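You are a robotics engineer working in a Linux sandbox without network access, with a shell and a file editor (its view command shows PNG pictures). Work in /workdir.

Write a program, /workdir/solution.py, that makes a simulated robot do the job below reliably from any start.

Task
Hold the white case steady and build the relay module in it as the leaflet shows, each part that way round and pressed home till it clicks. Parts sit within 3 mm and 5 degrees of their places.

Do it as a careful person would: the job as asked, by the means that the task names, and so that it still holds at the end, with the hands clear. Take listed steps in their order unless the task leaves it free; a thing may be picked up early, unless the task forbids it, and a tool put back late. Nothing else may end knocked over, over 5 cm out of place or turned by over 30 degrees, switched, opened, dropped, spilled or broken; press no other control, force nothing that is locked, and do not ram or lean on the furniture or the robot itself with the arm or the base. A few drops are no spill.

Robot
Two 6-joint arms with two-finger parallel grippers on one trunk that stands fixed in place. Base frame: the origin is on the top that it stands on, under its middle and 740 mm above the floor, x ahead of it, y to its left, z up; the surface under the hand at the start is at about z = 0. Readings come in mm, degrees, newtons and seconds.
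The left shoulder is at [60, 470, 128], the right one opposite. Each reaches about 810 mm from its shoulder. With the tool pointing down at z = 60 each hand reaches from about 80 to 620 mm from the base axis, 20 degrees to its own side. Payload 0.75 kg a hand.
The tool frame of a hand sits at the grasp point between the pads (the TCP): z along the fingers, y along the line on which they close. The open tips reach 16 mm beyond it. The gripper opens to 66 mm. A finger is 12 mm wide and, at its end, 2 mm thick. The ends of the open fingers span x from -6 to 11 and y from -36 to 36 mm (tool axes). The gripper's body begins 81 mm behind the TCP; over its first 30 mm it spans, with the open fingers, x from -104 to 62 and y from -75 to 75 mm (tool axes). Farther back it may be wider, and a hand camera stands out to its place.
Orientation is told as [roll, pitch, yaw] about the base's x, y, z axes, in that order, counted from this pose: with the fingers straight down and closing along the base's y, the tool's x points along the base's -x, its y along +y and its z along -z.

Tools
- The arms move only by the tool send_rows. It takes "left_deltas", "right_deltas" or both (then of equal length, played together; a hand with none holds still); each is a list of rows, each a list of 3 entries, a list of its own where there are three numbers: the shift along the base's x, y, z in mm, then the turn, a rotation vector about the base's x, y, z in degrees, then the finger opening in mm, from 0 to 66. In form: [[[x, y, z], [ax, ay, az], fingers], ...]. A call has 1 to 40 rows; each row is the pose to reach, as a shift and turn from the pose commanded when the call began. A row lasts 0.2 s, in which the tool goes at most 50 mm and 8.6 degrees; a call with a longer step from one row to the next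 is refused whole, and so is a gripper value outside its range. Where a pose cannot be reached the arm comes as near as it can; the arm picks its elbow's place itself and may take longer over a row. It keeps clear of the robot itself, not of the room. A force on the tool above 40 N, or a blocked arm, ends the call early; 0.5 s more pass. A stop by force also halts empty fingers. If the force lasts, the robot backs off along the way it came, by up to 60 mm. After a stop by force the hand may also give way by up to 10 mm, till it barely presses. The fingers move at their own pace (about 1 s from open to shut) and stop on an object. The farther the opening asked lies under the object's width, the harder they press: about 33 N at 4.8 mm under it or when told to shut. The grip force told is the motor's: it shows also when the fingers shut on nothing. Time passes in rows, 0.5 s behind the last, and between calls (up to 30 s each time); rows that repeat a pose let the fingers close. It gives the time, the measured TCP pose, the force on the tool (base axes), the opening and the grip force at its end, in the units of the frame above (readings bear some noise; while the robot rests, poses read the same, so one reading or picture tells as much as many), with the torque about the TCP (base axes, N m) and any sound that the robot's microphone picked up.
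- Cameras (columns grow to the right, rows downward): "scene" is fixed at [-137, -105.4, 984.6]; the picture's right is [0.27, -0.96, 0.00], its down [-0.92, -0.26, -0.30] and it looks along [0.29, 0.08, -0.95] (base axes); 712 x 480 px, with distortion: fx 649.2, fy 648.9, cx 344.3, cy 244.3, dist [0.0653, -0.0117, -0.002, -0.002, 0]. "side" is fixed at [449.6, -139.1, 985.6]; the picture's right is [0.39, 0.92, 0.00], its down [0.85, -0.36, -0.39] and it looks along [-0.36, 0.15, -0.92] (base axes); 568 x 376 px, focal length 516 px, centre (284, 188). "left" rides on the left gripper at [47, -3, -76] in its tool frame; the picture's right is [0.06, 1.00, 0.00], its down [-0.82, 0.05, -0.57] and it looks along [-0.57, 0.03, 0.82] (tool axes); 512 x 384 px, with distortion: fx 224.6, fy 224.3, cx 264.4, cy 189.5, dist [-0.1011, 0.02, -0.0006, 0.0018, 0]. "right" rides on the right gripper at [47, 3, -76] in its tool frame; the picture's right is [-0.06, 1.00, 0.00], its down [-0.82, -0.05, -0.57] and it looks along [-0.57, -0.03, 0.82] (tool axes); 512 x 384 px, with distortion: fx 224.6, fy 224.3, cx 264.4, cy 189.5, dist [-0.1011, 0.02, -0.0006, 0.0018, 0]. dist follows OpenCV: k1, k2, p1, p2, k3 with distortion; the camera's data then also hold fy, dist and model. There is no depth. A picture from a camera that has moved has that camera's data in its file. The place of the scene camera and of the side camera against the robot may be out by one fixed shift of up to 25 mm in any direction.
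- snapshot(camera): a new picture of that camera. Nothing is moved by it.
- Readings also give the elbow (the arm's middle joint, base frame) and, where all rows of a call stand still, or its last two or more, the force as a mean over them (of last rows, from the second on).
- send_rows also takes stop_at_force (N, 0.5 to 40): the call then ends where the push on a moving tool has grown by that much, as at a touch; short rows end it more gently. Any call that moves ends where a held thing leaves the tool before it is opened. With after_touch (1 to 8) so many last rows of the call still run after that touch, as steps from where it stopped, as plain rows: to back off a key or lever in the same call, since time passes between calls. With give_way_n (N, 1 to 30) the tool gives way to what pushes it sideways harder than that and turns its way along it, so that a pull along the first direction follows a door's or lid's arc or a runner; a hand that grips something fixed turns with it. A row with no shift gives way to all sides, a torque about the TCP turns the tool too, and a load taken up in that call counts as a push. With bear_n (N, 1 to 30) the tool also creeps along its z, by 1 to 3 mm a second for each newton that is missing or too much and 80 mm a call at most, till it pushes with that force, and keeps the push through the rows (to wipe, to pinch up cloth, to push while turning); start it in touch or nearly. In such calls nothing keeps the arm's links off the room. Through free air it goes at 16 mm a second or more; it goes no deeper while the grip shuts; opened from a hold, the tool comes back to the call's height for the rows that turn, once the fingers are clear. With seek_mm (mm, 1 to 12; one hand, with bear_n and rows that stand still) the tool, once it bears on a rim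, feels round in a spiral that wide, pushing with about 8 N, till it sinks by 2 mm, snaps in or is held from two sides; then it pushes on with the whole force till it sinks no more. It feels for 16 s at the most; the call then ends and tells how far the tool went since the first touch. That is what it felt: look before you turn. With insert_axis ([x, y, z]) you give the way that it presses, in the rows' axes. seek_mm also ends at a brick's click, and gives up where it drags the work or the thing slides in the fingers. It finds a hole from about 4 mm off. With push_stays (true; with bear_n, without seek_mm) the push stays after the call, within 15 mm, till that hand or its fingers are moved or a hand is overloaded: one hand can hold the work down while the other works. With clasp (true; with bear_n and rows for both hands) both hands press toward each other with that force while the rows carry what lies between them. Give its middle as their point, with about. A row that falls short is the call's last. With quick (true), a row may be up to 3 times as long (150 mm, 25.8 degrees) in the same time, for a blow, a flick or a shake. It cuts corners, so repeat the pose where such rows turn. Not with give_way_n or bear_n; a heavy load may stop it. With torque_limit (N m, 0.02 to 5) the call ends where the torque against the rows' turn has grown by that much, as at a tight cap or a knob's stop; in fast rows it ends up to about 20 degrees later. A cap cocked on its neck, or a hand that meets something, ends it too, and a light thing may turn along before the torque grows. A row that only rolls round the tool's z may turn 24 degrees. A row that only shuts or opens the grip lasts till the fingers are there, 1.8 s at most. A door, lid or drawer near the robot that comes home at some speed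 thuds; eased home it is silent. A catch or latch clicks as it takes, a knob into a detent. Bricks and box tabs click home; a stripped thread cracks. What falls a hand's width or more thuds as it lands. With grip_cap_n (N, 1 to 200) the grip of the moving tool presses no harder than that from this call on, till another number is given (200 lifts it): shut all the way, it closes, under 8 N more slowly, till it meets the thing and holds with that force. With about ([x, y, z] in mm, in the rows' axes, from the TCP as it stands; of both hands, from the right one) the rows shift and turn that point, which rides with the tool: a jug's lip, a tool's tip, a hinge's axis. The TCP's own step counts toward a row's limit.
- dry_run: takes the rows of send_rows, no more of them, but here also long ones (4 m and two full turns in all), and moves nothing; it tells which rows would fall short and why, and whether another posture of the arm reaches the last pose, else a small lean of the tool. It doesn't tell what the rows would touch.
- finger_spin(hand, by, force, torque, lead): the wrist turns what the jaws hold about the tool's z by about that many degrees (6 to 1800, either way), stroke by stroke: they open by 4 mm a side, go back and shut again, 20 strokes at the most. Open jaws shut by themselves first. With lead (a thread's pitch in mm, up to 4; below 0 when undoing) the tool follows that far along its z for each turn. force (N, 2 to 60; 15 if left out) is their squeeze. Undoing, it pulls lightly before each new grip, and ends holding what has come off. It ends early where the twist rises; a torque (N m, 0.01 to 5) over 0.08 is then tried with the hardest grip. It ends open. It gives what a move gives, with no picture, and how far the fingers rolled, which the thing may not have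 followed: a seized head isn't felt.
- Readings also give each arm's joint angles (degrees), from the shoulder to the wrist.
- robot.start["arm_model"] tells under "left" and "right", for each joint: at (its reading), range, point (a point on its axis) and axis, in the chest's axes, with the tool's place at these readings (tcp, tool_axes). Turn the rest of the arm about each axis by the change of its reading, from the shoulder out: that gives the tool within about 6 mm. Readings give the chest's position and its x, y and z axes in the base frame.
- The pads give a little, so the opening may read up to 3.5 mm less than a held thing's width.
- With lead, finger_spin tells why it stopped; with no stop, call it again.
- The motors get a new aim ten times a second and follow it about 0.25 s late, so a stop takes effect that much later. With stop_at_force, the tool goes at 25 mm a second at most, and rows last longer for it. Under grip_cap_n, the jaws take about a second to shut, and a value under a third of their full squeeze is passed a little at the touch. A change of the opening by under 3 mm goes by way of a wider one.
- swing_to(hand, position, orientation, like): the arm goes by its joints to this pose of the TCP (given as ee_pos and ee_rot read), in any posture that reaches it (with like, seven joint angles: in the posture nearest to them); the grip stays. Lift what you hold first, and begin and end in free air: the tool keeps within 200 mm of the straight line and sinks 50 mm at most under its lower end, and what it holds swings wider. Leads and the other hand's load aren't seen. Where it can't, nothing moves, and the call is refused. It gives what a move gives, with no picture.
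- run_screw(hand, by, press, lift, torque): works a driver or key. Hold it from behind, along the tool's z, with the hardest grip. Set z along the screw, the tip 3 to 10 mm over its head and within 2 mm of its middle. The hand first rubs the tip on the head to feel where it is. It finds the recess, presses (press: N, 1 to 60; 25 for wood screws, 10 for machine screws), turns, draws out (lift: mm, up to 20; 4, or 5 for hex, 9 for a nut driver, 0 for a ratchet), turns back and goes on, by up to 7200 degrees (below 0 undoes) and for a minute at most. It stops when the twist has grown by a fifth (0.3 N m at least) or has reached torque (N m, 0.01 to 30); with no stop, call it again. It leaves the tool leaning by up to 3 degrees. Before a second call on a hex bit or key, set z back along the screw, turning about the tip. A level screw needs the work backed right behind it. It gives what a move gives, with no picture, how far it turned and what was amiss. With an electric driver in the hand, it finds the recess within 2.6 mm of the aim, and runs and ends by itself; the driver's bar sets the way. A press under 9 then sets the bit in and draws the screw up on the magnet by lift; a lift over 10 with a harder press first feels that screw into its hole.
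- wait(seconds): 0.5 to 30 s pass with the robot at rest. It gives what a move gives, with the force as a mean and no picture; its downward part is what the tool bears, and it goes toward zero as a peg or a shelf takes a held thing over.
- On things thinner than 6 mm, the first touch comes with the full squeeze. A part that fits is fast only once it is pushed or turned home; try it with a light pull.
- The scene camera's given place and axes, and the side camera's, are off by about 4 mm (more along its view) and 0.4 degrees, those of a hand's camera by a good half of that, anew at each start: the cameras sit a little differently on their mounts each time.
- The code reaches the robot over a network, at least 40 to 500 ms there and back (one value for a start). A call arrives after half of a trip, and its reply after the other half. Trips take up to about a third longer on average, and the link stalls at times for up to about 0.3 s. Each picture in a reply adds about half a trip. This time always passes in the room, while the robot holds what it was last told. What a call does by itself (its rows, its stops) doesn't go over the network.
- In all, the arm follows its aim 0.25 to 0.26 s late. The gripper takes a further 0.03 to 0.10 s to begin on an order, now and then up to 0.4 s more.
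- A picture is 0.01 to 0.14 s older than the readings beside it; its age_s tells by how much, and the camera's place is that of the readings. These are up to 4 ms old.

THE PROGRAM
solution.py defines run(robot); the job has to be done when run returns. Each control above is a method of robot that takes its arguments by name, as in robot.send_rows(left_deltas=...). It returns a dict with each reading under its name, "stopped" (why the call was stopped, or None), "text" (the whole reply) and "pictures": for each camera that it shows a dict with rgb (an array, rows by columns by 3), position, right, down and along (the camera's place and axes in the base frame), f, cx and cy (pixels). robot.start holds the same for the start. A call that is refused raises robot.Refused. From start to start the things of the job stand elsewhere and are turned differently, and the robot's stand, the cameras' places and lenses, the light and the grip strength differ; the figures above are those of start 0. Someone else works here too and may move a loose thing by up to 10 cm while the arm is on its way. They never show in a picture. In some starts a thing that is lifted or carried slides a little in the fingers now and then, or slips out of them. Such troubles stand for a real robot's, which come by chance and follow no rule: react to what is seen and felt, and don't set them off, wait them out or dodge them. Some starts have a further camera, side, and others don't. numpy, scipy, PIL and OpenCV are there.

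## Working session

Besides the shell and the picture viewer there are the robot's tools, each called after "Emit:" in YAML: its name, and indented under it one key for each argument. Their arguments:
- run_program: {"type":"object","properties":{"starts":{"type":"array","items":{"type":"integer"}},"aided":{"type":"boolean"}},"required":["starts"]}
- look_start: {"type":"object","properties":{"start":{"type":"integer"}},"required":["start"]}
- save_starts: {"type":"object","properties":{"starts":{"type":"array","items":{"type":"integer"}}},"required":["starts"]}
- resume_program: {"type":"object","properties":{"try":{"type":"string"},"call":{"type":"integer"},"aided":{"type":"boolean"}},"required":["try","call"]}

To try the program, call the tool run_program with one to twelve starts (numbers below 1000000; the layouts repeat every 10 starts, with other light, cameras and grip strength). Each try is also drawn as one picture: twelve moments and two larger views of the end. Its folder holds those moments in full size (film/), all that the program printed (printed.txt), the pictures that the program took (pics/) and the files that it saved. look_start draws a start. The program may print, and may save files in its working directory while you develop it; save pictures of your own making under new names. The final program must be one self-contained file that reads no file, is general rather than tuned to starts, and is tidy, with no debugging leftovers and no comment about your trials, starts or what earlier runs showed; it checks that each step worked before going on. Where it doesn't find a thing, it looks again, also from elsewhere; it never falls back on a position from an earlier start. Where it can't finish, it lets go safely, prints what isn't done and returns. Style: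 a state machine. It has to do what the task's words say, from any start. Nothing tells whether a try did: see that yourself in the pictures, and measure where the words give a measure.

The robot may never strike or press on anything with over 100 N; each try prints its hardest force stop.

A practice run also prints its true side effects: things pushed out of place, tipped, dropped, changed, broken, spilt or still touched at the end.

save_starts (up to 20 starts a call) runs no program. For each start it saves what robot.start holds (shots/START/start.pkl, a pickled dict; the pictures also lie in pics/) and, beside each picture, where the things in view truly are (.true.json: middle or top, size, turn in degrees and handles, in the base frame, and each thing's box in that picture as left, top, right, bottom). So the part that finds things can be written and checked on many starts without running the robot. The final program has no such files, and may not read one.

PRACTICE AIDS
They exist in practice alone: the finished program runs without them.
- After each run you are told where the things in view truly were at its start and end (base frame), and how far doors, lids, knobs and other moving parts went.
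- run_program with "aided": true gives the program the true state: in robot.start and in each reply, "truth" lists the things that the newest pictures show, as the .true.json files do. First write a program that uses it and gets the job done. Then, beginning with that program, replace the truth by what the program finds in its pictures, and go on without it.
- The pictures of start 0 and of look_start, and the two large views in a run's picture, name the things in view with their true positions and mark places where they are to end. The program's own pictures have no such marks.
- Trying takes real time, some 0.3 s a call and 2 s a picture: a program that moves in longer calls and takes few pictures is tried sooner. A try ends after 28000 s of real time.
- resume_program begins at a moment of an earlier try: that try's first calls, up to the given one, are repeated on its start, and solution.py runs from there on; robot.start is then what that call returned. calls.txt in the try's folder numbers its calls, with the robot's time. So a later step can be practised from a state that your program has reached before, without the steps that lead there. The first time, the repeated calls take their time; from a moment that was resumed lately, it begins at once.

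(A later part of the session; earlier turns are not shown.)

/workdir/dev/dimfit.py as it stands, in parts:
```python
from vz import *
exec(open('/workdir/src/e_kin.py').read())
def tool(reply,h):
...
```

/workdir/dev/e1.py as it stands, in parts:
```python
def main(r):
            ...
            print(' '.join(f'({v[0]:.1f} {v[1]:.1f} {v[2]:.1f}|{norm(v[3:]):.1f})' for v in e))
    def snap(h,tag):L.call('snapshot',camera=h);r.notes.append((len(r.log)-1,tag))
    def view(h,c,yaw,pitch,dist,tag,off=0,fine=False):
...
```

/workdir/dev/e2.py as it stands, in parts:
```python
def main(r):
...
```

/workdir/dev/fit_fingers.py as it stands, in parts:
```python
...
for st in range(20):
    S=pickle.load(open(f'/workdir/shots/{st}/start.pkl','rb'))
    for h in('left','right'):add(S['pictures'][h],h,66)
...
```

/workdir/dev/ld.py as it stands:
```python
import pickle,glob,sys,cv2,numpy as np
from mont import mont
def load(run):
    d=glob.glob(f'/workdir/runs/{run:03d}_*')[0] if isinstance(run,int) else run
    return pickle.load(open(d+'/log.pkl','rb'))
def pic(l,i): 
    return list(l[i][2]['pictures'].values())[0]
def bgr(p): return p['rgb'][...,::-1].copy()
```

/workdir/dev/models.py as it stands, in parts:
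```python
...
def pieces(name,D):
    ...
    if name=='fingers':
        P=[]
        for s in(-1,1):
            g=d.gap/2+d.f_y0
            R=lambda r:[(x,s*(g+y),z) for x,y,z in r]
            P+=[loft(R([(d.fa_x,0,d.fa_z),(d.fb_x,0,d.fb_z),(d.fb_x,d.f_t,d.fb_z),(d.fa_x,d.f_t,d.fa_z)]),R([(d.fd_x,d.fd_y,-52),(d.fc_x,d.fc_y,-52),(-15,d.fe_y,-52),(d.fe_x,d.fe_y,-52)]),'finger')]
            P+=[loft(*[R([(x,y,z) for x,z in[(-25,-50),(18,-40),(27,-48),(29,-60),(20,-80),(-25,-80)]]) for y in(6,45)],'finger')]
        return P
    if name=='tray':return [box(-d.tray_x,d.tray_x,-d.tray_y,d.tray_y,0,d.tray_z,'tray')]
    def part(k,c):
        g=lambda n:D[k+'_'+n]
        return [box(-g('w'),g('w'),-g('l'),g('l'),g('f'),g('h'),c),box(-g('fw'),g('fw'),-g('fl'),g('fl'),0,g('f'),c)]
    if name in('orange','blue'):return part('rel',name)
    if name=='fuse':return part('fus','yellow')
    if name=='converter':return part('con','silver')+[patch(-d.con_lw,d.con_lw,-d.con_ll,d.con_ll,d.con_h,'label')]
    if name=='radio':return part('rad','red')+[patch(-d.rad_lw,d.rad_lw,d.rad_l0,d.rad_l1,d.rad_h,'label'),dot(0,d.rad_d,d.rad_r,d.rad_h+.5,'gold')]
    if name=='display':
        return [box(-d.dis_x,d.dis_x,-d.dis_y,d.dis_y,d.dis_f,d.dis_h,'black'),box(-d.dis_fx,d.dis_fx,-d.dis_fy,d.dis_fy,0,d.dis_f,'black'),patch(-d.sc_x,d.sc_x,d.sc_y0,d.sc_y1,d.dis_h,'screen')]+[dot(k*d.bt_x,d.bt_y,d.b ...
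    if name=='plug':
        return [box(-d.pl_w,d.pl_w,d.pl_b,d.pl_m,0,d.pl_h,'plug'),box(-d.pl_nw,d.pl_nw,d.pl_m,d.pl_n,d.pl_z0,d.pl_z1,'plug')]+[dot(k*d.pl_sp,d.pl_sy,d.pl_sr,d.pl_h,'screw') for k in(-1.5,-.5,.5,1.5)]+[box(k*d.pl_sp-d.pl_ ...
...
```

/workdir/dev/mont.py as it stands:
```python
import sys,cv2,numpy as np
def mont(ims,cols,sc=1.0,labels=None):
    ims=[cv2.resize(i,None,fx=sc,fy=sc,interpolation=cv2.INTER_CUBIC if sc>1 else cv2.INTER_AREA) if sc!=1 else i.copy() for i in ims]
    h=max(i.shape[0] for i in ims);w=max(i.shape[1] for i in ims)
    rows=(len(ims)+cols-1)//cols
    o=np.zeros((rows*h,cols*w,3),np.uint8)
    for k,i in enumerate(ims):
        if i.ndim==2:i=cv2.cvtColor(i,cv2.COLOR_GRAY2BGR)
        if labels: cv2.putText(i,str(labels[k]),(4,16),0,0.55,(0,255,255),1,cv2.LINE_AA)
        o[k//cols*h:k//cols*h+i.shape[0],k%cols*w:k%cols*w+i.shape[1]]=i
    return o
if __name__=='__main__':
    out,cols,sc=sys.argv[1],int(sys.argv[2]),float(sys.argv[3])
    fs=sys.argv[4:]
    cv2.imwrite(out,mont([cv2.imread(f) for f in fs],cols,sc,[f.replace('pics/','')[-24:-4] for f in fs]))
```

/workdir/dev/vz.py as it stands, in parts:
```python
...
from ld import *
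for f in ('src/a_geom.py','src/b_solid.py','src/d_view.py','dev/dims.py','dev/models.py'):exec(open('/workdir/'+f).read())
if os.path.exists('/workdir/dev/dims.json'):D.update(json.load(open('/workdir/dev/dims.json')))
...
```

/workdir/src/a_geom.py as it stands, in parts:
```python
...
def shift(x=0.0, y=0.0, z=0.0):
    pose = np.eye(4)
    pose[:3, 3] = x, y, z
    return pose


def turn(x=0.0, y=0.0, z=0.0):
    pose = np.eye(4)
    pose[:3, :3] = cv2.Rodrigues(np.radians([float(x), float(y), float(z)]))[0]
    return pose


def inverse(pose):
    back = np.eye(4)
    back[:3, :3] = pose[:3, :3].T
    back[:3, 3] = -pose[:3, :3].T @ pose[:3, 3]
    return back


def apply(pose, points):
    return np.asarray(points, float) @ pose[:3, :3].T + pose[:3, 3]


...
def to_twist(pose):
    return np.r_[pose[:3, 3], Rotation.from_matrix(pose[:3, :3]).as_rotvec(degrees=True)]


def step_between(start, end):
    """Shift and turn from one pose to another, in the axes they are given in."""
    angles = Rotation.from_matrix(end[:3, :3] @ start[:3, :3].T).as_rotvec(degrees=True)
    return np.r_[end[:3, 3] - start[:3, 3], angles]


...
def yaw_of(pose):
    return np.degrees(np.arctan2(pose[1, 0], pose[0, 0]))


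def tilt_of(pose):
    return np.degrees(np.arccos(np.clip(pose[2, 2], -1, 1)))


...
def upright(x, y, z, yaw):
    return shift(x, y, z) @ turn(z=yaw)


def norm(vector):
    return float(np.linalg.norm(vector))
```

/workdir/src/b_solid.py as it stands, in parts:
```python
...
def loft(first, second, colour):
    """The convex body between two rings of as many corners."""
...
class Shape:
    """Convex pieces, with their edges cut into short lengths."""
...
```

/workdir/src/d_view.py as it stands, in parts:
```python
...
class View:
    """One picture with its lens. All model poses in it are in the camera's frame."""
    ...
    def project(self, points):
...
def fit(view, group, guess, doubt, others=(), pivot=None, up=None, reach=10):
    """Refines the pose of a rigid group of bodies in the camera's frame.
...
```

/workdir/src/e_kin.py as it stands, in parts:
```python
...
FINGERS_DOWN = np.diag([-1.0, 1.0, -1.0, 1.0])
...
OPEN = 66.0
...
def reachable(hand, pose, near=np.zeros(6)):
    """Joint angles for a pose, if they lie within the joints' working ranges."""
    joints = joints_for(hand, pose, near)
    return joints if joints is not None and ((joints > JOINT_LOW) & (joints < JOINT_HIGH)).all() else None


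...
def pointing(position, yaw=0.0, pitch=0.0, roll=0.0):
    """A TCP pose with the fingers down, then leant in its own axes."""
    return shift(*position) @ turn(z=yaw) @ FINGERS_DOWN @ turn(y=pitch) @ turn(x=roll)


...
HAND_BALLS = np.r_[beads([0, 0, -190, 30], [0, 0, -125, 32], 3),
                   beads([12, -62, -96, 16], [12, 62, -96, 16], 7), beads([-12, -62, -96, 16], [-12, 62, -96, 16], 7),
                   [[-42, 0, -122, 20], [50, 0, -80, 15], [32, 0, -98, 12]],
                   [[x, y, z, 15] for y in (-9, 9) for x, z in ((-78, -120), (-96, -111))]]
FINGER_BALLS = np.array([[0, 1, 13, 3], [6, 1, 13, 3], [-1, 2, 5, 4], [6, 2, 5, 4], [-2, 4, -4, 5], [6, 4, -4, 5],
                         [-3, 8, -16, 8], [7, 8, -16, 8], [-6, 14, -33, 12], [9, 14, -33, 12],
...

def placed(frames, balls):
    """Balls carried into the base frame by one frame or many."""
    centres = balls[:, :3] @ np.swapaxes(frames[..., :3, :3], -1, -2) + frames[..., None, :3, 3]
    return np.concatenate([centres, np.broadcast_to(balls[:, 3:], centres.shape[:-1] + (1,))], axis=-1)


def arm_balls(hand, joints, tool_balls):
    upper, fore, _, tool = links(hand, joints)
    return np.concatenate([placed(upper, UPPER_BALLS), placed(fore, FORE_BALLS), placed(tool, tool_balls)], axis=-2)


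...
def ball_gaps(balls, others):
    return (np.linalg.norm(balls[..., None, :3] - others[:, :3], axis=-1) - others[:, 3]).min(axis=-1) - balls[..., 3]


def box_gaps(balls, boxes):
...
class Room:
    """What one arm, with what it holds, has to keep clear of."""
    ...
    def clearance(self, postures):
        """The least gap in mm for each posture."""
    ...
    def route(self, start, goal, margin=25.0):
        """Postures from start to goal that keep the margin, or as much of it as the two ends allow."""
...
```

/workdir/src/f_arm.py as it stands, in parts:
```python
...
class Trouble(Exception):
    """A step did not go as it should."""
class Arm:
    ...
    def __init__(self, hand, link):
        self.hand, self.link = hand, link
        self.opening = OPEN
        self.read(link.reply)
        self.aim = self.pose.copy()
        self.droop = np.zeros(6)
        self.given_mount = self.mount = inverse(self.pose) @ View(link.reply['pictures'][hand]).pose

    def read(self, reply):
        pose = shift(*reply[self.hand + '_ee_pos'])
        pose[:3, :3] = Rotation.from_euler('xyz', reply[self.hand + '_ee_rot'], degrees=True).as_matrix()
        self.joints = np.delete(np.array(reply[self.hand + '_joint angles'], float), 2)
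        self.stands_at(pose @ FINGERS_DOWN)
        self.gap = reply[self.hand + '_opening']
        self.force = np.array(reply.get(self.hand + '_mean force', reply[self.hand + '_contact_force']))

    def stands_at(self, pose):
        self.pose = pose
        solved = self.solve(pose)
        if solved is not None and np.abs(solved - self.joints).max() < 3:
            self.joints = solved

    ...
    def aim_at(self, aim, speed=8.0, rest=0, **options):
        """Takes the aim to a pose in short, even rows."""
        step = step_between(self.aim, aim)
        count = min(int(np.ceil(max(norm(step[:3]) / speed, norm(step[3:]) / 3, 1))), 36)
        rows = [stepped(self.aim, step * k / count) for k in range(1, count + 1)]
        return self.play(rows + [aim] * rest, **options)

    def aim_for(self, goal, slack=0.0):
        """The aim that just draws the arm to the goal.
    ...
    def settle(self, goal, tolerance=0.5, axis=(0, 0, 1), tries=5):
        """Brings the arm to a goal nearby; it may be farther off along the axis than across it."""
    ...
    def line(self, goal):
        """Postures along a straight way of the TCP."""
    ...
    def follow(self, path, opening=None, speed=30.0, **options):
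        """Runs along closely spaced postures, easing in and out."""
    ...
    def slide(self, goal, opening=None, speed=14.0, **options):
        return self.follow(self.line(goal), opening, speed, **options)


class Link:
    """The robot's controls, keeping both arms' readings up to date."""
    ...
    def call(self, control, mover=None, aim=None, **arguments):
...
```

```bash
cd /workdir; python - <<'E'
s=open('src/e_kin.py').read()
a=s.index("FINGER_BALLS =");b=s.index("def placed")
s=s[:a]+'''TIP_BALLS = np.array([[x, y, z, r] for z, y, r, xs in ((14.5, 1.5, 1.5, (-0.3, 6.9)), (10.5, 1.5, 1.5, (-1.5, 7.6)),
                                                       (6, 2, 2, (-2.3, 7.8)), (1, 3, 3, (-2.8, 7.7)),
                                                       (-6, 4.5, 4.5, (-3.5, 7.5)), (-16, 8, 7.5, (-4, 7)))
                      for x in xs])
ROOT_BALLS = np.array([[-6, 14, -33, 12], [9, 14, -33, 12], [-8, 22, -55, 17], [10, 22, -55, 18]], float)


def both_fingers(balls, opening):
    finger = balls + [0, opening / 2, 0, 0]
    return np.r_[finger, finger * [1, -1, 1, 1]]


def hand_balls(opening):
    return np.r_[HAND_BALLS, both_fingers(np.r_[TIP_BALLS, ROOT_BALLS], opening)]


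'''+s[b:]
open('src/e_kin.py','w').write(s)
s=open('dev/models.py').read()
s=s.replace("    if name=='tray':","    if name=='leaflet':return [loft([(-210,-96,0),(210,-96,0),(210,45,265),(-210,45,265)],[(-210,-94,0),(210,-94,0),(210,47,265),(-210,47,265)],'white')]\n    if name=='tray':")
open('dev/models.py','w').write(s)
E
cat > dev/c_models.py <<'E'
SHAPES={k:Shape(pieces(k,D),5 if k in('board','case','hood','tray') else 3.5) for k in 'case board hood tray orange blue converter radio fuse display plug leaflet'.split()}
def finger_shapes(gap):
    P=pieces('fingers',{**D,'gap':gap});return Shape(P[::2]),Shape(P[1::2])
E
cat > src/g_things.py <<'E'
# ----------------------------------------------------------------------------
# The things of the job, and the leaflet's steps. A thing's x is the case's long
# axis, away from the red corner; its y points to the back; z is up.
# ----------------------------------------------------------------------------

DOWN, TO_BACK, TO_FRONT = np.array([0.0, 0, -1]), np.array([0.0, 1, 0]), np.array([0.0, -1, 0])
BOARD_Z = 8.0
SOCKET_Z = BOARD_Z + 10.1 - 7
HOOD_Z = BOARD_Z + 1.6
PLUG_Z = BOARD_Z + 14.6 - 6.4
REST_HEIGHT = {'board': 12.0}

TRAY_PLACES = {'orange relay 1': (-71.2, 30), 'blue relay 1': (-23.2, 30), 'blue relay 2': (24.8, 30),
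               'orange relay 2': (72.8, 30), 'radio': (-75, -30), 'converter': (-31, -30),
               'fuse': (7, -30), 'display': (67, -30)}


@dataclass
class Grip:
    """Where the fingers take a thing, in its frame."""
    width: float
    opening: float       # before and after the hold
    middle: tuple        # x and y of the pads
    tips_z: float
    yaws: tuple          # directions in which the hand may face
    pitches: tuple       # leans of the hand, the best first


@dataclass
class Step:
    """One part's way home, in the case's frame."""
    name: str
    kind: str
    hand: str
    home: np.ndarray
    axis: np.ndarray
    depth: float         # from meeting the rim to home


LEANS = (0, -6, -12, -18, -24, -30, -36, 8, 16, 24)
GRIPS = {
    'left ear': Grip(24, 50, (-94, 0), 3.0, (0, 180), (-45, -50, -40, -54, -34, -28, -22, -15, 15, 22, 28, 34)),
    'right ear': Grip(24, 50, (94, 0), 3.0, (180, 0), (-45, -50, -40, -54, -34, -28, -22, -15, 15, 22, 28, 34)),
    'board': Grip(40, 54, (5.6, 0), 14.0, (0, 180), LEANS + (-42, 30)),
    'hood': Grip(56, 66, (0, 0), 26.0, (0, 180), LEANS + (30,)),
    'orange': Grip(29, 43, (0, 0), 17.0, (0, 180), LEANS),
    'blue': Grip(29, 43, (0, 0), 17.0, (0, 180), LEANS),
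    'converter': Grip(32, 46, (0, 0), 15.0, (0, 180), LEANS),
    'radio': Grip(32, 46, (0, 0), 17.0, (0, 180), LEANS),
    'fuse': Grip(22, 36, (0, 0), 15.0, (0, 180), LEANS),
    'display': Grip(38, 52, (0, 0), 9.5, (0, 180), LEANS),
    'plug': Grip(22, 36, (0, -5), 2.5, (90, -90), LEANS),
}
STEPS = (
    [Step('board', 'board', 'left', shift(z=BOARD_Z), DOWN, 14 - BOARD_Z)]
    + [Step(name, name.split()[0], 'right', shift(x, 0, SOCKET_Z), DOWN, 7)
       for name, x in (('orange relay 1', -63), ('blue relay 1', -46), ('blue relay 2', -29),
                       ('orange relay 2', -12), ('converter', 27), ('fuse', 63), ('radio', 46))]
    + [Step('hood', 'hood', 'left', shift(z=HOOD_Z), DOWN, 36),
       Step('display', 'display', 'right', shift(36, 0, HOOD_Z + 41), DOWN, 7)]
    + [Step(f'front plug {k + 1}', 'plug', 'right', upright(x, -47.3, PLUG_Z, 0), TO_BACK, 8)
       for k, x in enumerate((-36, 36))]
    + [Step(f'back plug {k + 1}', 'plug', 'right', upright(x, 47.3, PLUG_Z, 180), TO_FRONT, 8)
       for k, x in enumerate((-36, 36))])

BULKS = {
    'case': [(-80, 80, -46, 46, 0, 14), (-102, 102, -12, 12, 0, 14)],
    'board': [(-76.5, 76.5, -42.5, 42.5, 0, 1.6), (-72.5, 71, -18, 18, 0, 10.1), (-1.4, 12.6, -20, 20, 0, 31.7)]
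    + [(x - 13, x + 13, y - 7, y + 7, 0, 20.4) for x in (-36, 36) for y in (-35.5, 35.5)],
    'rails': [(-50, 50, -55, 55, 0, 12)],
}


def grasp_pose(grip, yaw, pitch):
    """The tool's pose in the thing's frame."""
    tool = pointing((0, 0, 0), yaw, pitch)
    pad, corners = apply(tool, [3.0, 0, 10]), apply(tool, [[-1.8, 0, 16], [8.4, 0, 16]])
    return shift(grip.middle[0] - pad[0], grip.middle[1] - pad[1], grip.tips_z - corners[:, 2].min()) @ tool


class Thing:
    """A thing lies by itself, sits in another, or is held by an arm: its host."""

    def __init__(self, name, kind, place=None, host=None):
        self.name, self.kind, self.shape = name, kind, SHAPES.get(kind)
        self.place, self.host = place, host
        self.seen = {}

    def pose(self, hand=None):
        """Its pose; for a hand, as that hand's camera last saw it."""
        if isinstance(self.host, Thing):
            return self.host.pose(hand) @ self.place
        return self.host.pose @ self.place if self.host else self.seen.get(hand, self.place)

    def root(self):
        return self.host.root() if isinstance(self.host, Thing) else self

    def rest(self, pose):
        return upright(pose[0, 3], pose[1, 3], REST_HEIGHT.get(self.kind, 0.0), yaw_of(pose))

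    def saw(self, hand, pose):
        if self.host:
            host = self.host.pose(hand) if isinstance(self.host, Thing) else self.host.pose
            self.place = inverse(host) @ pose
            return
        if self.place is None or norm((pose - self.pose(hand))[:2, 3]) > 25:
            self.seen = {}
        self.place, self.seen[hand] = self.rest(pose), pose

    def put(self, host, place):
        self.host, self.place, self.seen = host, place, {}

    def bulk(self):
        if self.kind in BULKS:
            return [(np.array(b[::2], float), np.array(b[1::2], float)) for b in BULKS[self.kind]]
        return [(self.shape.low, self.shape.high)]

    def boxes(self):
        if self.kind == 'leaflet':
            sheet = self.pose() @ shift(0, -96, 0) @ turn(x=62)
            return [(sheet, np.array([-210.0, 0, -120]), np.array([210.0, 300, 0]))]
        return [(self.pose(), low, high) for low, high in self.bulk()]

    def balls(self):
        """Balls that fill it, in its host's frame."""
        found = []
        for low, high in self.bulk():
            radius = np.clip((high - low).min() / 2, 5, 12)
            inset = np.minimum(0.75 * radius, (high - low) / 2)
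            ticks = [np.linspace(a, b, int(np.ceil((b - a) / 28)) + 1) for a, b in zip(low + inset, high - inset)]
            found += [[*centre, radius] for centre in itertools.product(*ticks)]
        return placed(self.place, np.array(found))
E
cat > src/h_job.py <<'E'
# ----------------------------------------------------------------------------
# The job.
# ----------------------------------------------------------------------------

OTHER = {'left': 'right', 'right': 'left'}
STANDOFF = 55.0
ROOMY = 20.0
FAR, NEAR, CLOSE = ([8, 8, 6, 2.5, 2.5, 3], 36), ([3, 3, 3, 1.5, 1.5, 1.5], 14), ([1.2, 1.2, 1.2, 0.7, 0.7, 0.7], 7)
REST_POSES = {'left': pointing((260, 250, 230), -45), 'right': pointing((230, -260, 230), 50)}


def above(pose, height):
    return shift(z=height) @ pose


class Job:
    def __init__(self, robot):
        self.link = Link(robot)
        self.arms = self.link.arms
        self.things = {kind: Thing(kind, kind) for kind in ('case', 'board', 'hood', 'tray', 'leaflet', 'rails')}
        self.case, self.tray = self.things['case'], self.things['tray']
        for name, (x, y) in TRAY_PLACES.items():
            self.things[name] = Thing(name, name.split()[0], shift(x, y, 5), self.tray)
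        self.holder = None
        self.done = []

    # -- what is where ---------------------------------------------------------

    def known(self):
        return [thing for thing in self.things.values() if thing.root().place is not None]

    def load(self, arm):
        return next((thing for thing in self.things.values() if thing.host is arm), None)

    def tool_balls(self, arm, opening=None):
        load = self.load(arm)
        balls = hand_balls(max(arm.gap, opening or 0))
        return np.r_[balls, load.balls()] if load else balls

    def boxes(self, without=()):
        return [box for thing in self.known() if thing not in without and not isinstance(thing.host, Arm)
                for box in thing.boxes()]

    def room(self, arm, opening=None):
        other = self.arms[OTHER[arm.hand]]
        return Room(arm.hand, self.tool_balls(arm, opening), self.boxes(),
                    arm_balls(other.hand, other.joints, self.tool_balls(other)))

    def go(self, arm, pose, opening=None):
        """Takes the hand to a pose in free air."""
        goal = reachable(arm.hand, pose)
        path = None if goal is None else self.room(arm, opening).route(arm.joints, goal)
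        if path is None:
            raise Trouble(f'no free way for the {arm.hand} arm')
        arm.follow(path, opening)

    # -- looking ---------------------------------------------------------------

    def look(self, arm):
        view = View(self.link.call('snapshot', camera=arm.hand)['pictures'][arm.hand])
        arm.stands_at(view.pose @ inverse(arm.given_mount))
        view.pose, view.hand = arm.pose @ arm.mount, arm.hand
        view.fingers = [(shape, inverse(arm.mount)) for shape in finger_shapes(arm.gap)]
        return view

    def calibrate(self, arm):
        """Finds how the hand's camera sits against the open fingers."""
        view = View(self.link.call('snapshot', camera=arm.hand)['pictures'][arm.hand])
        arm.given_mount = inverse(arm.pose) @ view.pose
        tips, roots = finger_shapes(arm.gap)
        guess = inverse(arm.given_mount)
        found = fit(view, [(tips, np.eye(4))], guess, [2, 2, 3, 0.25, 0.25, 0.25], [(roots, guess)],
                    pivot=arm.given_mount, reach=14)
        arm.mount = inverse(found.pose) if found.support > 0.7 else arm.given_mount
        return found.support > 0.7

    def members(self, thing):
        return [other for other in self.known() if other is thing or other.host is thing]

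    def measure(self, view, thing, level, guess=None):
        """Fits a thing, with all that sits in it, near where it is expected."""
        members, camera = self.members(thing), inverse(view.pose)
        pose = thing.pose(view.hand)
        group = [(member.shape, inverse(pose) @ member.pose(view.hand)) for member in members]
        others = [(other.shape, camera @ other.pose(view.hand)) for other in self.known()
                  if other not in members and other.shape and other.kind != 'leaflet']
        doubt, reach = level
        found = fit(view, group, camera @ (pose if guess is None else guess), doubt, others, up=camera[:3, 2], reach=reach)
        if reach > 10:
            found = fit(view, group, found.pose, CLOSE[0], others, up=camera[:3, 2], reach=CLOSE[1])
        found.seen = view.pose @ found.pose
        return found

    def track(self, view, thing, level):
        found = self.measure(view, thing, level)
        if found.support < 0.5:
            raise Trouble(f'the {thing.name} is not where it was')
        thing.saw(view.hand, found.seen)

    # -- planning --------------------------------------------------------------

    def ease(self, hand, grip, poses, without, balls):
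        """How freely a hand fits at some poses: the least gap, that at the finger tips counting eightfold."""
        postures = [reachable(hand, pose) for pose in poses]
        if any(joints is None for joints in postures):
            return -np.inf
        boxes = self.boxes(without)
        room = Room(hand, np.r_[HAND_BALLS, both_fingers(ROOT_BALLS, grip.opening)], boxes, balls)
        tips = placed(np.array(poses), np.r_[both_fingers(TIP_BALLS, grip.width), both_fingers(TIP_BALLS, grip.opening)])
        tip_gap = min(box_gaps(tips, room.boxes).min(), ball_gaps(tips, room.balls).min() - 4)
        wrist = np.abs(np.array(postures)[:, 4]).min()
        return min(room.clearance(postures).min(), 8 * tip_gap, 1.5 * wrist, ROOMY)

    def grasps(self, grip):
        """Every grasp, with a small cost for being less handy."""
        return [(grasp_pose(grip, yaw, pitch), 0.4 * rank) for yaw in grip.yaws for rank, pitch in enumerate(grip.pitches)]

    def best_grasp(self, step, part, holder_balls):
        grip, home = GRIPS[step.kind], self.case.pose() @ step.home
        before = self.case.pose() @ shift(*-step.axis * (step.depth + 14)) @ step.home
        scored = []
        for grasp, cost in self.grasps(grip):
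            poses = [part.pose() @ grasp, above(part.pose() @ grasp, STANDOFF),
                     home @ grasp, before @ grasp, above(before @ grasp, 40)]
            scored.append((self.ease(step.hand, grip, poses, [part], holder_balls) - cost, grasp))
        return max(scored, key=lambda pair: pair[0])

    def holds(self, hand):
        """Ways to hold the case by its ear: score, grasp and the room that the arm takes."""
        grip, found = GRIPS[hand + ' ear'], []
        for grasp, cost in self.grasps(grip):
            pose = self.case.pose() @ grasp
            score = self.ease(hand, grip, [pose, above(pose, STANDOFF)], [self.case], np.zeros((0, 4))) - cost / 2
            if score > 0:
                found.append((score, grasp, arm_balls(hand, reachable(hand, pose), hand_balls(grip.width))))
        return sorted(found, key=lambda hold: -hold[0])

    def plan(self, step, part):
        """The grasp for a part, and the hold for the case; None where the present hold will do."""
        hand = OTHER[step.hand]
        best = (-np.inf, None, None)
        if self.holder is self.arms[hand]:
            score, grasp = self.best_grasp(step, part, arm_balls(hand, self.holder.joints, hand_balls(24)))
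            best = (score + 6, grasp, None)
        for hold_score, hold, balls in self.holds(hand):
            if hold_score > best[0] + 1:
                score, grasp = self.best_grasp(step, part, balls)
                best = max(best, (min(score, hold_score), grasp, hold), key=lambda plan: plan[0])
        return best

    # -- doing -----------------------------------------------------------------

    def reach_for(self, arm, thing, grip, grasp):
        """Brings the open fingers round a thing, by sight."""
        root = thing.root()
        self.go(arm, above(thing.pose(arm.hand) @ grasp, STANDOFF), OPEN)
        self.track(self.look(arm), root, FAR)
        height = thing.shape.high[2] - grip.tips_z + 7
        arm.slide(above(thing.pose(arm.hand) @ grasp, height))
        self.track(self.look(arm), root, NEAR)
        arm.opening = grip.opening
        arm.settle(above(thing.pose(arm.hand) @ grasp, height), 1.0)
        arm.slide(above(thing.pose(arm.hand) @ grasp, 1.0), speed=8)
        arm.settle(thing.pose(arm.hand) @ grasp, 0.6, tries=3)

    def close_on(self, arm, thing, grip):
        arm.grip(0)
        if abs(arm.gap - grip.width + 1) > 3.5:
            raise Trouble(f'the fingers did not close on the {thing.name}')

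    def hold_case(self, arm, hold):
        grip = GRIPS[arm.hand + ' ear']
        self.reach_for(arm, self.case, grip, hold)
        self.close_on(arm, self.case, grip)
        self.holder = arm

    def let_go(self, arm, grip):
        arm.grip(grip.opening)
        arm.slide(above(arm.pose, STANDOFF))

    def free_case(self):
        if self.holder:
            arm, self.holder = self.holder, None
            self.let_go(arm, GRIPS[arm.hand + ' ear'])

    def pick(self, arm, part, grasp):
        grip = GRIPS[part.kind]
        self.reach_for(arm, part, grip, grasp)
        self.close_on(arm, part, grip)
        self.track(self.look(arm), part.root(), NEAR)
        pose = part.pose(arm.hand)
        part.put(arm, inverse(arm.pose) @ pose)
        arm.slide(above(arm.pose, 12), speed=5)
        arm.slide(above(arm.pose, STANDOFF - 12))
        self.track(self.look(arm), part, NEAR)

    def aligned(self, arm, step, part, gap):
        """The tool's pose with the part so far before its home."""
        return self.case.pose(arm.hand) @ shift(*-step.axis * gap) @ step.home @ inverse(part.place)

    def offset(self, arm, step, part):
        """Where the held part is from its home: along the way in, across it, and turned."""
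        error = step_between(step.home, inverse(self.case.pose(arm.hand)) @ part.pose())
        along = error[:3] @ step.axis
        return -along, error[:3] - along * step.axis, error[3:]

    def line_up(self, arm, step, part):
        axis = self.case.pose(arm.hand)[:3, :3] @ step.axis
        self.go(arm, above(self.aligned(arm, step, part, step.depth + 14), 40))
        view = self.look(arm)
        self.track(view, self.case, FAR)
        self.track(view, part, NEAR)
        arm.slide(self.aligned(arm, step, part, step.depth + 12))
        for _ in range(6):
            view = self.look(arm)
            self.track(view, self.case, NEAR)
            self.track(view, part, CLOSE)
            gap, across, turned = self.offset(arm, step, part)
            if gap < step.depth + 4 and norm(across) < 0.5 and norm(turned) < 1.2:
                return
            arm.settle(self.aligned(arm, step, part, step.depth + 2.5), 0.3, axis)
E
cat > dev/exp_head.py <<'E'
import pickle,time,json,glob,traceback
np.set_printoptions(precision=2,suppress=True,linewidth=200)
class Rec:
    def __init__(s,r):s.r=r;s.start=r.start;s.log=[];s.Refused=r.Refused;s.notes=[];s.t0=time.time()
    def __getattr__(s,n):
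        def f(**k):
            r=getattr(s.r,n)(**k);s.log.append((n,k,r))
            if 'click' in r['text'] or r.get('stopped') or 'out of reach' in r['text'] or 'sound' in r['text'] or 'thud' in r['text']:print('  !',len(s.log),s.said())
            return r
        return f
    def said(s):return [x[:260] for x in s.log[-1][2]['text'].split('\n') if not x.startswith(('left_','right_','t:','chest','left j','right j','stops so','hardest'))]
    def save(s):pickle.dump((s.start,s.log),open('log.pkl','wb'));pickle.dump(s.notes,open('notes.pkl','wb'))
def truth_pose(t):return upright(t['centre'][0],t['centre'][1],t['foot_top_z'][0],t['yaw'])
REC=None
def checkpoint(job,tag):
    nm=lambda h:None if h is None else ('arm',h.hand) if isinstance(h,Arm) else ('thing',h.name)
    st=dict(things={k:(t.kind,t.place,nm(t.host),t.seen) for k,t in job.things.items()},arms={h:{k:v for k,v in vars(a).items() if k!='link'} for h,a in job.arms.items()},holder=job.holder and job.holder.hand,done=job.done)
    n=len(REC.log)+getattr(REC,'base',0);pickle.dump(st,open(f'ck_{n}.pkl','wb'));print('CK',n,tag,f'{time.time()-REC.t0:.0f}s')
def restore(job,run,n):
    st=pickle.load(open(glob.glob(f'/workdir/runs/{run}*/ck_{n}.pkl')[0],'rb'));REC.base=n
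    for k,(kind,pl,h,seen) in st['things'].items():
        t=job.things.setdefault(k,Thing(k,kind));t.place=pl;t.seen=seen
    for k,(kind,pl,h,seen) in st['things'].items():job.things[k].host=None if h is None else job.arms[h[1]] if h[0]=='arm' else job.things[h[1]]
    for h,d in st['arms'].items():vars(job.arms[h]).update(d)
    job.holder=st['holder'] and job.arms[st['holder']];job.done=st['done']
_measure=Job.measure
def measure(job,view,thing,level,guess=None):
    g=thing.pose(view.hand) if guess is None else guess
    f=_measure(job,view,thing,level,guess);e=f.edges
    if VERBOSE:print('   see',len(REC.log),thing.name,f'sup {f.support:.2f} n {f.count}',to_twist(inverse(g@shift(*thing.shape.middle))@f.seen@shift(*thing.shape.middle)).round(1),f'tilt {tilt_of(f.seen):.1f} z {f.seen[2,3]:.1f}')
    if e is not None:REC.notes.append(dict(call=len(REC.log)-1,name=thing.name,kind=thing.kind,pose=f.pose,cam=view.pose,mount=job.arms[view.hand].mount if view.hand else None,support=f.support,a=view.project(apply(f.pose,e.points-e.halves*.5)).astype('f4'),b=view.project(apply(f.pose,e.points+e.halves*.5)).astype('f4'),w=e.weight.astype('f2')))
    return f
Job.measure=measure
VERBOSE=True
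def from_truth(job,T):
    for t in T:
        k=t['name'].split()[-1]
        if k in('case','board','hood','leaflet'):job.things[k].place=truth_pose(t)
        if k=='display':job.tray.place=truth_pose(t)@shift(-67,30,-5)
        if k=='plug':n=f"plug {sum(x.kind=='plug' for x in job.things.values())}";job.things[n]=Thing(n,'plug',truth_pose(t))
    job.things['rails'].place=job.things['board'].place@shift(z=-12)
def run(robot):
    global REC
    REC=r=Rec(robot)
    try:main(r)
    except Exception:traceback.print_exc(limit=-4,file=sys.stdout)
    finally:r.save()
E
cat > dev/mkexp.sh <<'E'
cd /workdir; (echo "import sys"; cat src/a_geom.py src/b_solid.py dev/dims.py; echo "D.update($(cat dev/dims.json))"; cat dev/models.py dev/c_models.py src/d_*.py src/e_kin.py src/f_arm.py src/g_things.py src/h_job.py dev/exp_head.py "$@") > ${OUT:-solution.py}
E
sed -i '1i import itertools\nfrom dataclasses import dataclass\n' src/a_geom.py
python - <<'E'
import json
D=json.load(open('/workdir/dev/dims.json'))
D.update(rel_h=31.5,rel_w=6.25,rel_l=14.4,con_w=7.9,con_l=15.9,con_lw=6,con_ll=14,con_h=28.5,fus_h=27.5,rad_h=31.5,tray_x=100,tray_y=55,tray_z=12,rp0=-63,rpp=17,c_x=27,r_x=46,f_x=63,h_x0=-36,h_x1=36,h_w=12.9,led_y1=42.5)
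json.dump(D,open('/workdir/dev/dims.json','w'))
E
cat > dev/t.py <<'E'
import pickle,glob,json,time,sys
exec(open('/tmp/lib.py').read())
def all_truth(st):
    T={}
    for f in glob.glob(f'/workdir/shots/{st}/pics/*.true.json')+glob.glob(f'/workdir/shots/{st+10}/pics/*.true.json'):
        for t in json.load(open(f))['things']:
            if not any(u['name']==t['name'] and norm(np.subtract(u['centre'],t['centre']))<8 for u in T.values()):T[len(T)]=t
    return list(T.values())
class R:pass
def desc(G):
    return f"y{yaw_of(G@FINGERS_DOWN):.0f}p{np.degrees(np.arcsin(-G[2,0]))*-1:.0f}" if G is not None else '-'
for st in range(10):
    r=R();r.start=pickle.load(open(f'/workdir/shots/{st}/start.pkl','rb'));job=Job(r);from_truth(job,all_truth(st));out=[];t0=time.time()
    for step in STEPS:
        parts=[job.things[step.name]] if step.name in job.things else [t for t in job.things.values() if t.kind=='plug' and t.host is None]
        (sc,g,h),part=max(((job.plan(step,p),p) for p in parts),key=lambda x:x[0][0])
        out.append(f"{step.name[:3]} {sc:.0f} {desc(g)}"+(f" H{desc(h)}" if h is not None else ''))
        if h is not None:job.holder=a=job.arms[OTHER[step.hand]];a.joints=reachable(a.hand,job.case.pose()@h)
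        part.put(job.case,step.home)
    print(st,' | '.join(out),f'{time.time()-t0:.0f}s')
E
OUT=/tmp/lib.py sh dev/mkexp.sh; cd dev; python t.py; cp t.py plan_test.py
```

```text
0 boa -7 y0p8 Hy0p34 | ora 18 y180p-30 Hy180p22 | blu 24 y180p-24 | blu 25 y180p-18 | ora 23 y180p-12 | con 26 y0p0 | fus 26 y0p0 | rad 26 y0p0 | hoo 18 y0p-30 Hy180p-34 | dis 20 y0p-6 Hy0p-45 | fro 12 y90p0 | fro 22 y90p-18 | bac 11 y-90p-6 | bac 20 y90p-12 10s
1 boa 7 y0p0 Hy0p28 | ora 18 y180p-24 Hy180p28 | blu 25 y180p-18 | blu 25 y180p-12 | ora 22 y180p-6 | con 20 y180p-30 | fus 26 y180p0 | rad 24 y180p-18 | hoo 18 y0p-30 Hy180p-28 | dis 20 y180p-6 Hy0p-45 | fro -21 y-90p-30 | fro -181 y-90p-18 | bac 24 y90p-24 | bac 23 y90p-18 13s
2 boa 8 y180p-12 Hy180p-45 | ora 18 y180p-30 Hy180p22 | blu 24 y180p-24 | blu 25 y180p-18 | ora 23 y180p-12 | con 26 y180p-6 | fus 26 y180p0 | rad 26 y180p0 | hoo 18 y0p-12 Hy0p15 | dis 20 y180p-6 Hy0p-45 | fro 16 y90p-6 | fro 24 y90p-24 | bac 12 y90p0 | bac 20 y90p-12 11s
3 boa 5 y0p0 Hy0p28 | ora 18 y180p-30 Hy180p22 | blu 24 y180p-24 | blu 25 y180p-18 | ora 23 y180p-12 | con 26 y180p-6 | fus 26 y180p0 | rad 26 y180p0 | hoo 18 y0p-30 Hy180p-28 | dis 20 y180p-6 Hy0p-45 | fro 24 y90p-24 | fro 16 y90p-6 | bac 16 y90p-18 | bac 15 y-90p0 11s
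4 boa 16 y180p-6 Hy180p-45 | ora 18 y180p-30 Hy180p22 | blu 24 y180p-24 | blu 25 y180p-18 | ora 23 y180p-12 | con 26 y0p0 | fus 26 y0p0 | rad 26 y0p0 | hoo 20 y180p0 Hy180p-45 | dis 20 y0p-6 Hy0p-45 | fro 6 y90p0 | fro 20 y90p-12 | bac 15 y-90p0 | bac 2 y-90p-18 16s
5 boa 5 y180p-6 Hy0p34 | ora 18 y180p-30 Hy180p22 | blu 24 y180p-24 | blu 25 y180p-18 | ora 23 y180p-12 | con 26 y0p0 | fus 26 y0p0 | rad 26 y180p0 | hoo 15 y180p-12 Hy180p-45 | dis 20 y0p-6 Hy0p-45 | fro 17 y90p-12 | fro -32 y-90p-18 | bac 24 y90p-24 | bac 24 y90p-24 14s
6 boa 15 y0p-6 Hy0p28 | ora 3 y180p-30 Hy180p22 | blu 24 y180p-24 | blu 25 y180p-18 | ora 23 y180p-12 | con 26 y0p0 | fus 26 y0p0 | rad 26 y0p0 | hoo 18 y0p-24 Hy180p-40 | dis 19 y0p0 Hy0p-28 | fro 10 y90p-6 Hy180p28 | fro 24 y90p-24 | bac 11 y-90p-6 | bac 24 y90p-18 9s
7 boa 2 y180p-12 Hy180p-45 | ora 18 y180p-30 Hy180p22 | blu 24 y180p-24 | blu 25 y180p-18 | ora 23 y180p-12 | con 26 y180p-6 | fus 26 y180p0 | rad 26 y180p0 | hoo 18 y0p-30 Hy180p-28 | dis 20 y180p-6 Hy0p-45 | fro 23 y-90p16 | fro 20 y90p-12 | bac 24 y90p-18 | bac 8 y-90p-6 8s
8 boa 2 y180p-18 Hy180p-45 | ora 18 y180p-30 Hy180p22 | blu 24 y180p-24 | blu 25 y180p-18 | ora 23 y180p-12 | con 26 y0p0 | fus 26 y0p0 | rad 26 y0p0 | hoo 20 y180p0 Hy180p-40 | dis 20 y0p-6 Hy0p-45 | fro 15 y90p-6 | fro 16 y90p-6 | bac 24 y90p-24 | bac 24 y90p-24 11s
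9 boa 4 y0p0 Hy0p28 | ora 18 y180p-30 Hy180p22 | blu 24 y180p-24 | blu 25 y180p-18 | ora 23 y180p-12 | con 26 y0p0 | fus 26 y0p0 | rad 26 y0p0 | hoo 15 y180p0 Hy180p-45 | dis 20 y0p-6 Hy0p-45 | fro 16 y90p-6 | fro 7 y-90p-6 | bac 24 y90p-24 | bac 24 y90p-24 12s
```

```bash
cd /workdir; cat > dev/e3.py <<'E'
def press_log(job,arm,step,part,n=16,inc=2.):
    hand=arm.hand;axis=job.case.pose(hand)[:3,:3]@step.axis;c0=job.link.clicks;f0=arm.force.copy()
    gap=job.offset(arm,step,part)[0]
    for k in range(n):
        gap-=inc
        arm.aim_at(arm.aim_for(job.aligned(arm,step,part,gap),0.5),free=False,rest=2)
        g,ac,tu=job.offset(arm,step,part)
        print(f'  push want {gap:.1f} gap {g:.1f}',ac.round(1),tu.round(1),'F',(arm.force-f0).round(1),'op',arm.gap)
        if job.link.clicks>c0 or REC.log[-1][2]['stopped'] or -(arm.force-f0)@axis>32:break
    v=job.look(arm);job.track(v,job.case,NEAR);job.track(v,part,NEAR);print('after',job.offset(arm,step,part))
def get_ready(job,step,part):
    score,grasp,hold=job.plan(step,part);print('plan',step.name,score)
    arm,other=job.arms[step.hand],job.arms[OTHER[step.hand]]
    if hold is not None:
        job.free_case();job.go(arm,REST_POSES[arm.hand]);job.hold_case(other,hold);checkpoint(job,'held')
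    job.pick(arm,part,grasp);checkpoint(job,'picked')
    job.line_up(arm,step,part);print('lined',job.offset(arm,step,part));checkpoint(job,'lined')
    return arm
def begin(r):
    job=Job(r);from_truth(job,r.start['truth'])
    for a in job.arms.values():
        a.slide(above(a.pose,70),speed=25);job.go(a,REST_POSES[a.hand]);print(job.calibrate(a),to_twist(inverse(a.given_mount)@a.mount))
    checkpoint(job,'rest');return job
def main(r):
    job=begin(r);step=STEPS[0];part=job.things['board']
    arm=get_ready(job,step,part)
    press_log(job,arm,step,part)
E
sh dev/mkexp.sh dev/e3.py
cat > dev/sh.py <<'E'
"""python sh.py run call... : overlays of the fits made in those pictures"""
from ld import *
import os
def sh(run,calls,sc=1.5,cols=3,crop=None,lines=True,out='a',gamma=.75):
    d=sorted(glob.glob(f'/workdir/runs/{run}*'))[0];s,l=pickle.load(open(d+'/log.pkl','rb'));N=pickle.load(open(d+'/notes.pkl','rb'));ims=[]
    for c in calls:
        o=cv2.resize((255*(bgr(pic(l,c-1))/255)**gamma).astype(np.uint8),None,fx=sc,fy=sc,interpolation=cv2.INTER_CUBIC)
        for n in N:
            if n.get('call')==c-1 and lines:
                for p,q,w in zip(n['a'],n['b'],n['w']):cv2.line(o,tuple(np.round(((p+.5)*sc-.5)*16).astype(int)),tuple(np.round(((q+.5)*sc-.5)*16).astype(int)),(0,255,255) if w>.45 else (0,0,255),1,cv2.LINE_AA,4)
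        if crop:o=o[int(crop[1]*sc):int(crop[3]*sc),int(crop[0]*sc):int(crop[2]*sc)]
        ims.append(o)
    cv2.imwrite(f'/workdir/v/{out}.png',mont(ims,cols,1,calls))
if __name__=='__main__':
    kw=dict(a.split('=') for a in sys.argv[2:] if '=' in a)
    sh(sys.argv[1],[int(a) for a in sys.argv[2:] if '=' not in a],**{k:eval(v) for k,v in kw.items()})
E
```

```text
(no output)
```

Emit:
run_program:
  starts: [16]
  aided: true

```text
start 16: the program ran to its end; ended at 0 s after 0 calls; force stops 0; side effects: none; picture: runs/010_start16/film.png
truly, at the start (base frame, mm): white module case middle [187.0, 30.0, 7.0], turned -67.0 degrees; green relay board middle [-15.0, 231.0, 28.0], turned -110.0 degrees; orange relay middle [266.0, -163.0, 21.0], turned -88.0 degrees; blue relay middle [269.0, -259.0, 21.0], turned -88.0 degrees; blue relay middle [267.0, -211.0, 21.0], turned -88.0 degrees; orange relay middle [270.0, -307.0, 21.0], turned -88.0 degrees; silver converter module middle [207.0, -205.0, 20.0], turned -88.0 degrees; red radio module middle [206.0, -161.0, 22.0], turned -88.0 degrees; yellow fuse middle [208.0, -243.0, 19.0], turned -88.0 degrees; grey module hood middle [196.0, 259.0, 24.0], turned -121.0 degrees; black display middle [210.0, -303.0, 15.0], turned -88.0 degrees; green terminal plug middle [89.0, -126.0, 7.0], turned -95.0 degrees; green terminal plug middle [42.0, -226.0, 7.0], turned -57.0 degrees; green terminal plug middle [7.0, -300.0, 7.0], turned 81.0 degrees; green terminal plug middle [-43.0, -245.0, 7.0], turned 82.0 degrees; leaflet middle [445.0, -12.0, 133.0], turned -97.0 degrees
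truly, at the end (base frame, mm): white module case middle [187.0, 30.0, 7.0], turned -67.0 degrees; green relay board middle [-15.0, 231.0, 28.0], turned -110.0 degrees; orange relay middle [266.0, -163.0, 21.0], turned -88.0 degrees; blue relay middle [269.0, -259.0, 21.0], turned -88.0 degrees; blue relay middle [267.0, -211.0, 21.0], turned -88.0 degrees; orange relay middle [270.0, -307.0, 21.0], turned -88.0 degrees; silver converter module middle [207.0, -205.0, 20.0], turned -88.0 degrees; red radio module middle [206.0, -161.0, 22.0], turned -88.0 degrees; yellow fuse middle [208.0, -243.0, 19.0], turned -88.0 degrees; grey module hood middle [196.0, 259.0, 24.0], turned -121.0 degrees; black display middle [210.0, -303.0, 15.0], turned -88.0 degrees; green terminal plug middle [89.0, -126.0, 7.0], turned -95.0 degrees; green terminal plug middle [42.0, -226.0, 7.0], turned -57.0 degrees; green terminal plug middle [7.0, -300.0, 7.0], turned 81.0 degrees; green terminal plug middle [-43.0, -245.0, 7.0], turned 82.0 degrees; leaflet middle [445.0, -12.0, 133.0], turned -97.0 degrees
Traceback (most recent call last):
  File "solution.py", line 1240, in main
    job=begin(r);step=STEPS[0];part=job.things['board']
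  File "solution.py", line 1237, in begin
    a.slide(above(a.pose,70),speed=25);job.go(a,REST_POSES[a.hand]);print(job.calibrate(a),to_twist(inverse(a.given_mount)@a.mount))
    ~~~~~~~^^^^^^^^^^^^^^^^^^^^^^^^^^^
  File "solution.py", line 792, in slide
    return self.follow(self.line(goal), opening, speed, **options)
                       ~~~~~~~~~^^^^^^
  File "solution.py", line 771, in line
    raise Trouble(f'the {self.hand} arm cannot reach its goal')
<run_path>.Trouble: the left arm cannot reach its goal
```

```bash
cd /workdir; sed -i 's/a.slide(above(a.pose,70),speed=25);//' dev/e3.py; sh dev/mkexp.sh dev/e3.py
```

```text
(no output)
```

Emit:
run_program:
  starts: [16]
  aided: true

```text
start 16: the program ran to its end; ended at 6 s after 4 calls; force stops 0; side effects: none; picture: runs/011_start16/film.png
truly, at the start (base frame, mm): white module case middle [187.0, 30.0, 7.0], turned -67.0 degrees; green relay board middle [-15.0, 231.0, 28.0], turned -110.0 degrees; orange relay middle [266.0, -163.0, 21.0], turned -88.0 degrees; blue relay middle [269.0, -259.0, 21.0], turned -88.0 degrees; blue relay middle [267.0, -211.0, 21.0], turned -88.0 degrees; orange relay middle [270.0, -307.0, 21.0], turned -88.0 degrees; silver converter module middle [207.0, -205.0, 20.0], turned -88.0 degrees; red radio module middle [206.0, -161.0, 22.0], turned -88.0 degrees; yellow fuse middle [208.0, -243.0, 19.0], turned -88.0 degrees; grey module hood middle [196.0, 259.0, 24.0], turned -121.0 degrees; black display middle [210.0, -303.0, 15.0], turned -88.0 degrees; green terminal plug middle [89.0, -126.0, 7.0], turned -95.0 degrees; green terminal plug middle [42.0, -226.0, 7.0], turned -57.0 degrees; green terminal plug middle [7.0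, -300.0, 7.0], turned 81.0 degrees; green terminal plug middle [-43.0, -245.0, 7.0], turned 82.0 degrees; leaflet middle [445.0, -12.0, 133.0], turned -97.0 degrees
truly, at the end (base frame, mm): white module case middle [187.0, 30.0, 7.0], turned -67.0 degrees; green relay board middle [-15.0, 231.0, 28.0], turned -110.0 degrees; orange relay middle [266.0, -163.0, 21.0], turned -88.0 degrees; blue relay middle [269.0, -259.0, 21.0], turned -88.0 degrees; blue relay middle [267.0, -211.0, 21.0], turned -88.0 degrees; orange relay middle [270.0, -307.0, 21.0], turned -88.0 degrees; silver converter module middle [207.0, -205.0, 20.0], turned -88.0 degrees; red radio module middle [206.0, -161.0, 22.0], turned -88.0 degrees; yellow fuse middle [208.0, -243.0, 19.0], turned -88.0 degrees; grey module hood middle [196.0, 259.0, 24.0], turned -121.0 degrees; black display middle [210.0, -303.0, 15.0], turned -88.0 degrees; green terminal plug middle [89.0, -126.0, 7.0], turned -95.0 degrees; green terminal plug middle [42.0, -226.0, 7.0], turned -57.0 degrees; green terminal plug middle [7.0, -300.0, 7.0], turned 81.0 degrees; green terminal plug middle [-43.0, -245.0, 7.0], turned 82.0 degrees; parts holder middle [240.0, -236.0, 6.0], turned -88.0 degrees
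True [-2.16 -0.77  1.45 -0.    0.05  0.1 ]
True [-0.13 -1.75 -3.56  0.08  0.01 -0.03]
Traceback (most recent call last):
  File "solution.py", line 1213, in run
    try:main(r)
        ~~~~^^^
  File "solution.py", line 1240, in main
    job=begin(r);step=STEPS[0];part=job.things['board']
  File "solution.py", line 1238, in begin
    checkpoint(job,'rest');return job
    ~~~~~~~~~~^^^^^^^^^^^^
  File "solution.py", line 1186, in checkpoint
    n=len(REC.log)+getattr(REC,'base',0);pickle.dump(st,open(f'ck_{n}.pkl','wb'));print('CK',n,tag,f'{time.time()-REC.t0:.0f}s')
      ~~~~~~~~~~~~^~~~~~~~~~~~~~~~~~~~~~
TypeError: unsupported operand type(s) for +: 'int' and 'function'
```

```bash
cd /workdir; sed -i "s/s.notes=\[\];/s.notes=[];s.base=0;/; s/getattr(REC,'base',0)/REC.base/" dev/exp_head.py; sh dev/mkexp.sh dev/e3.py
```

```text
(no output)
```

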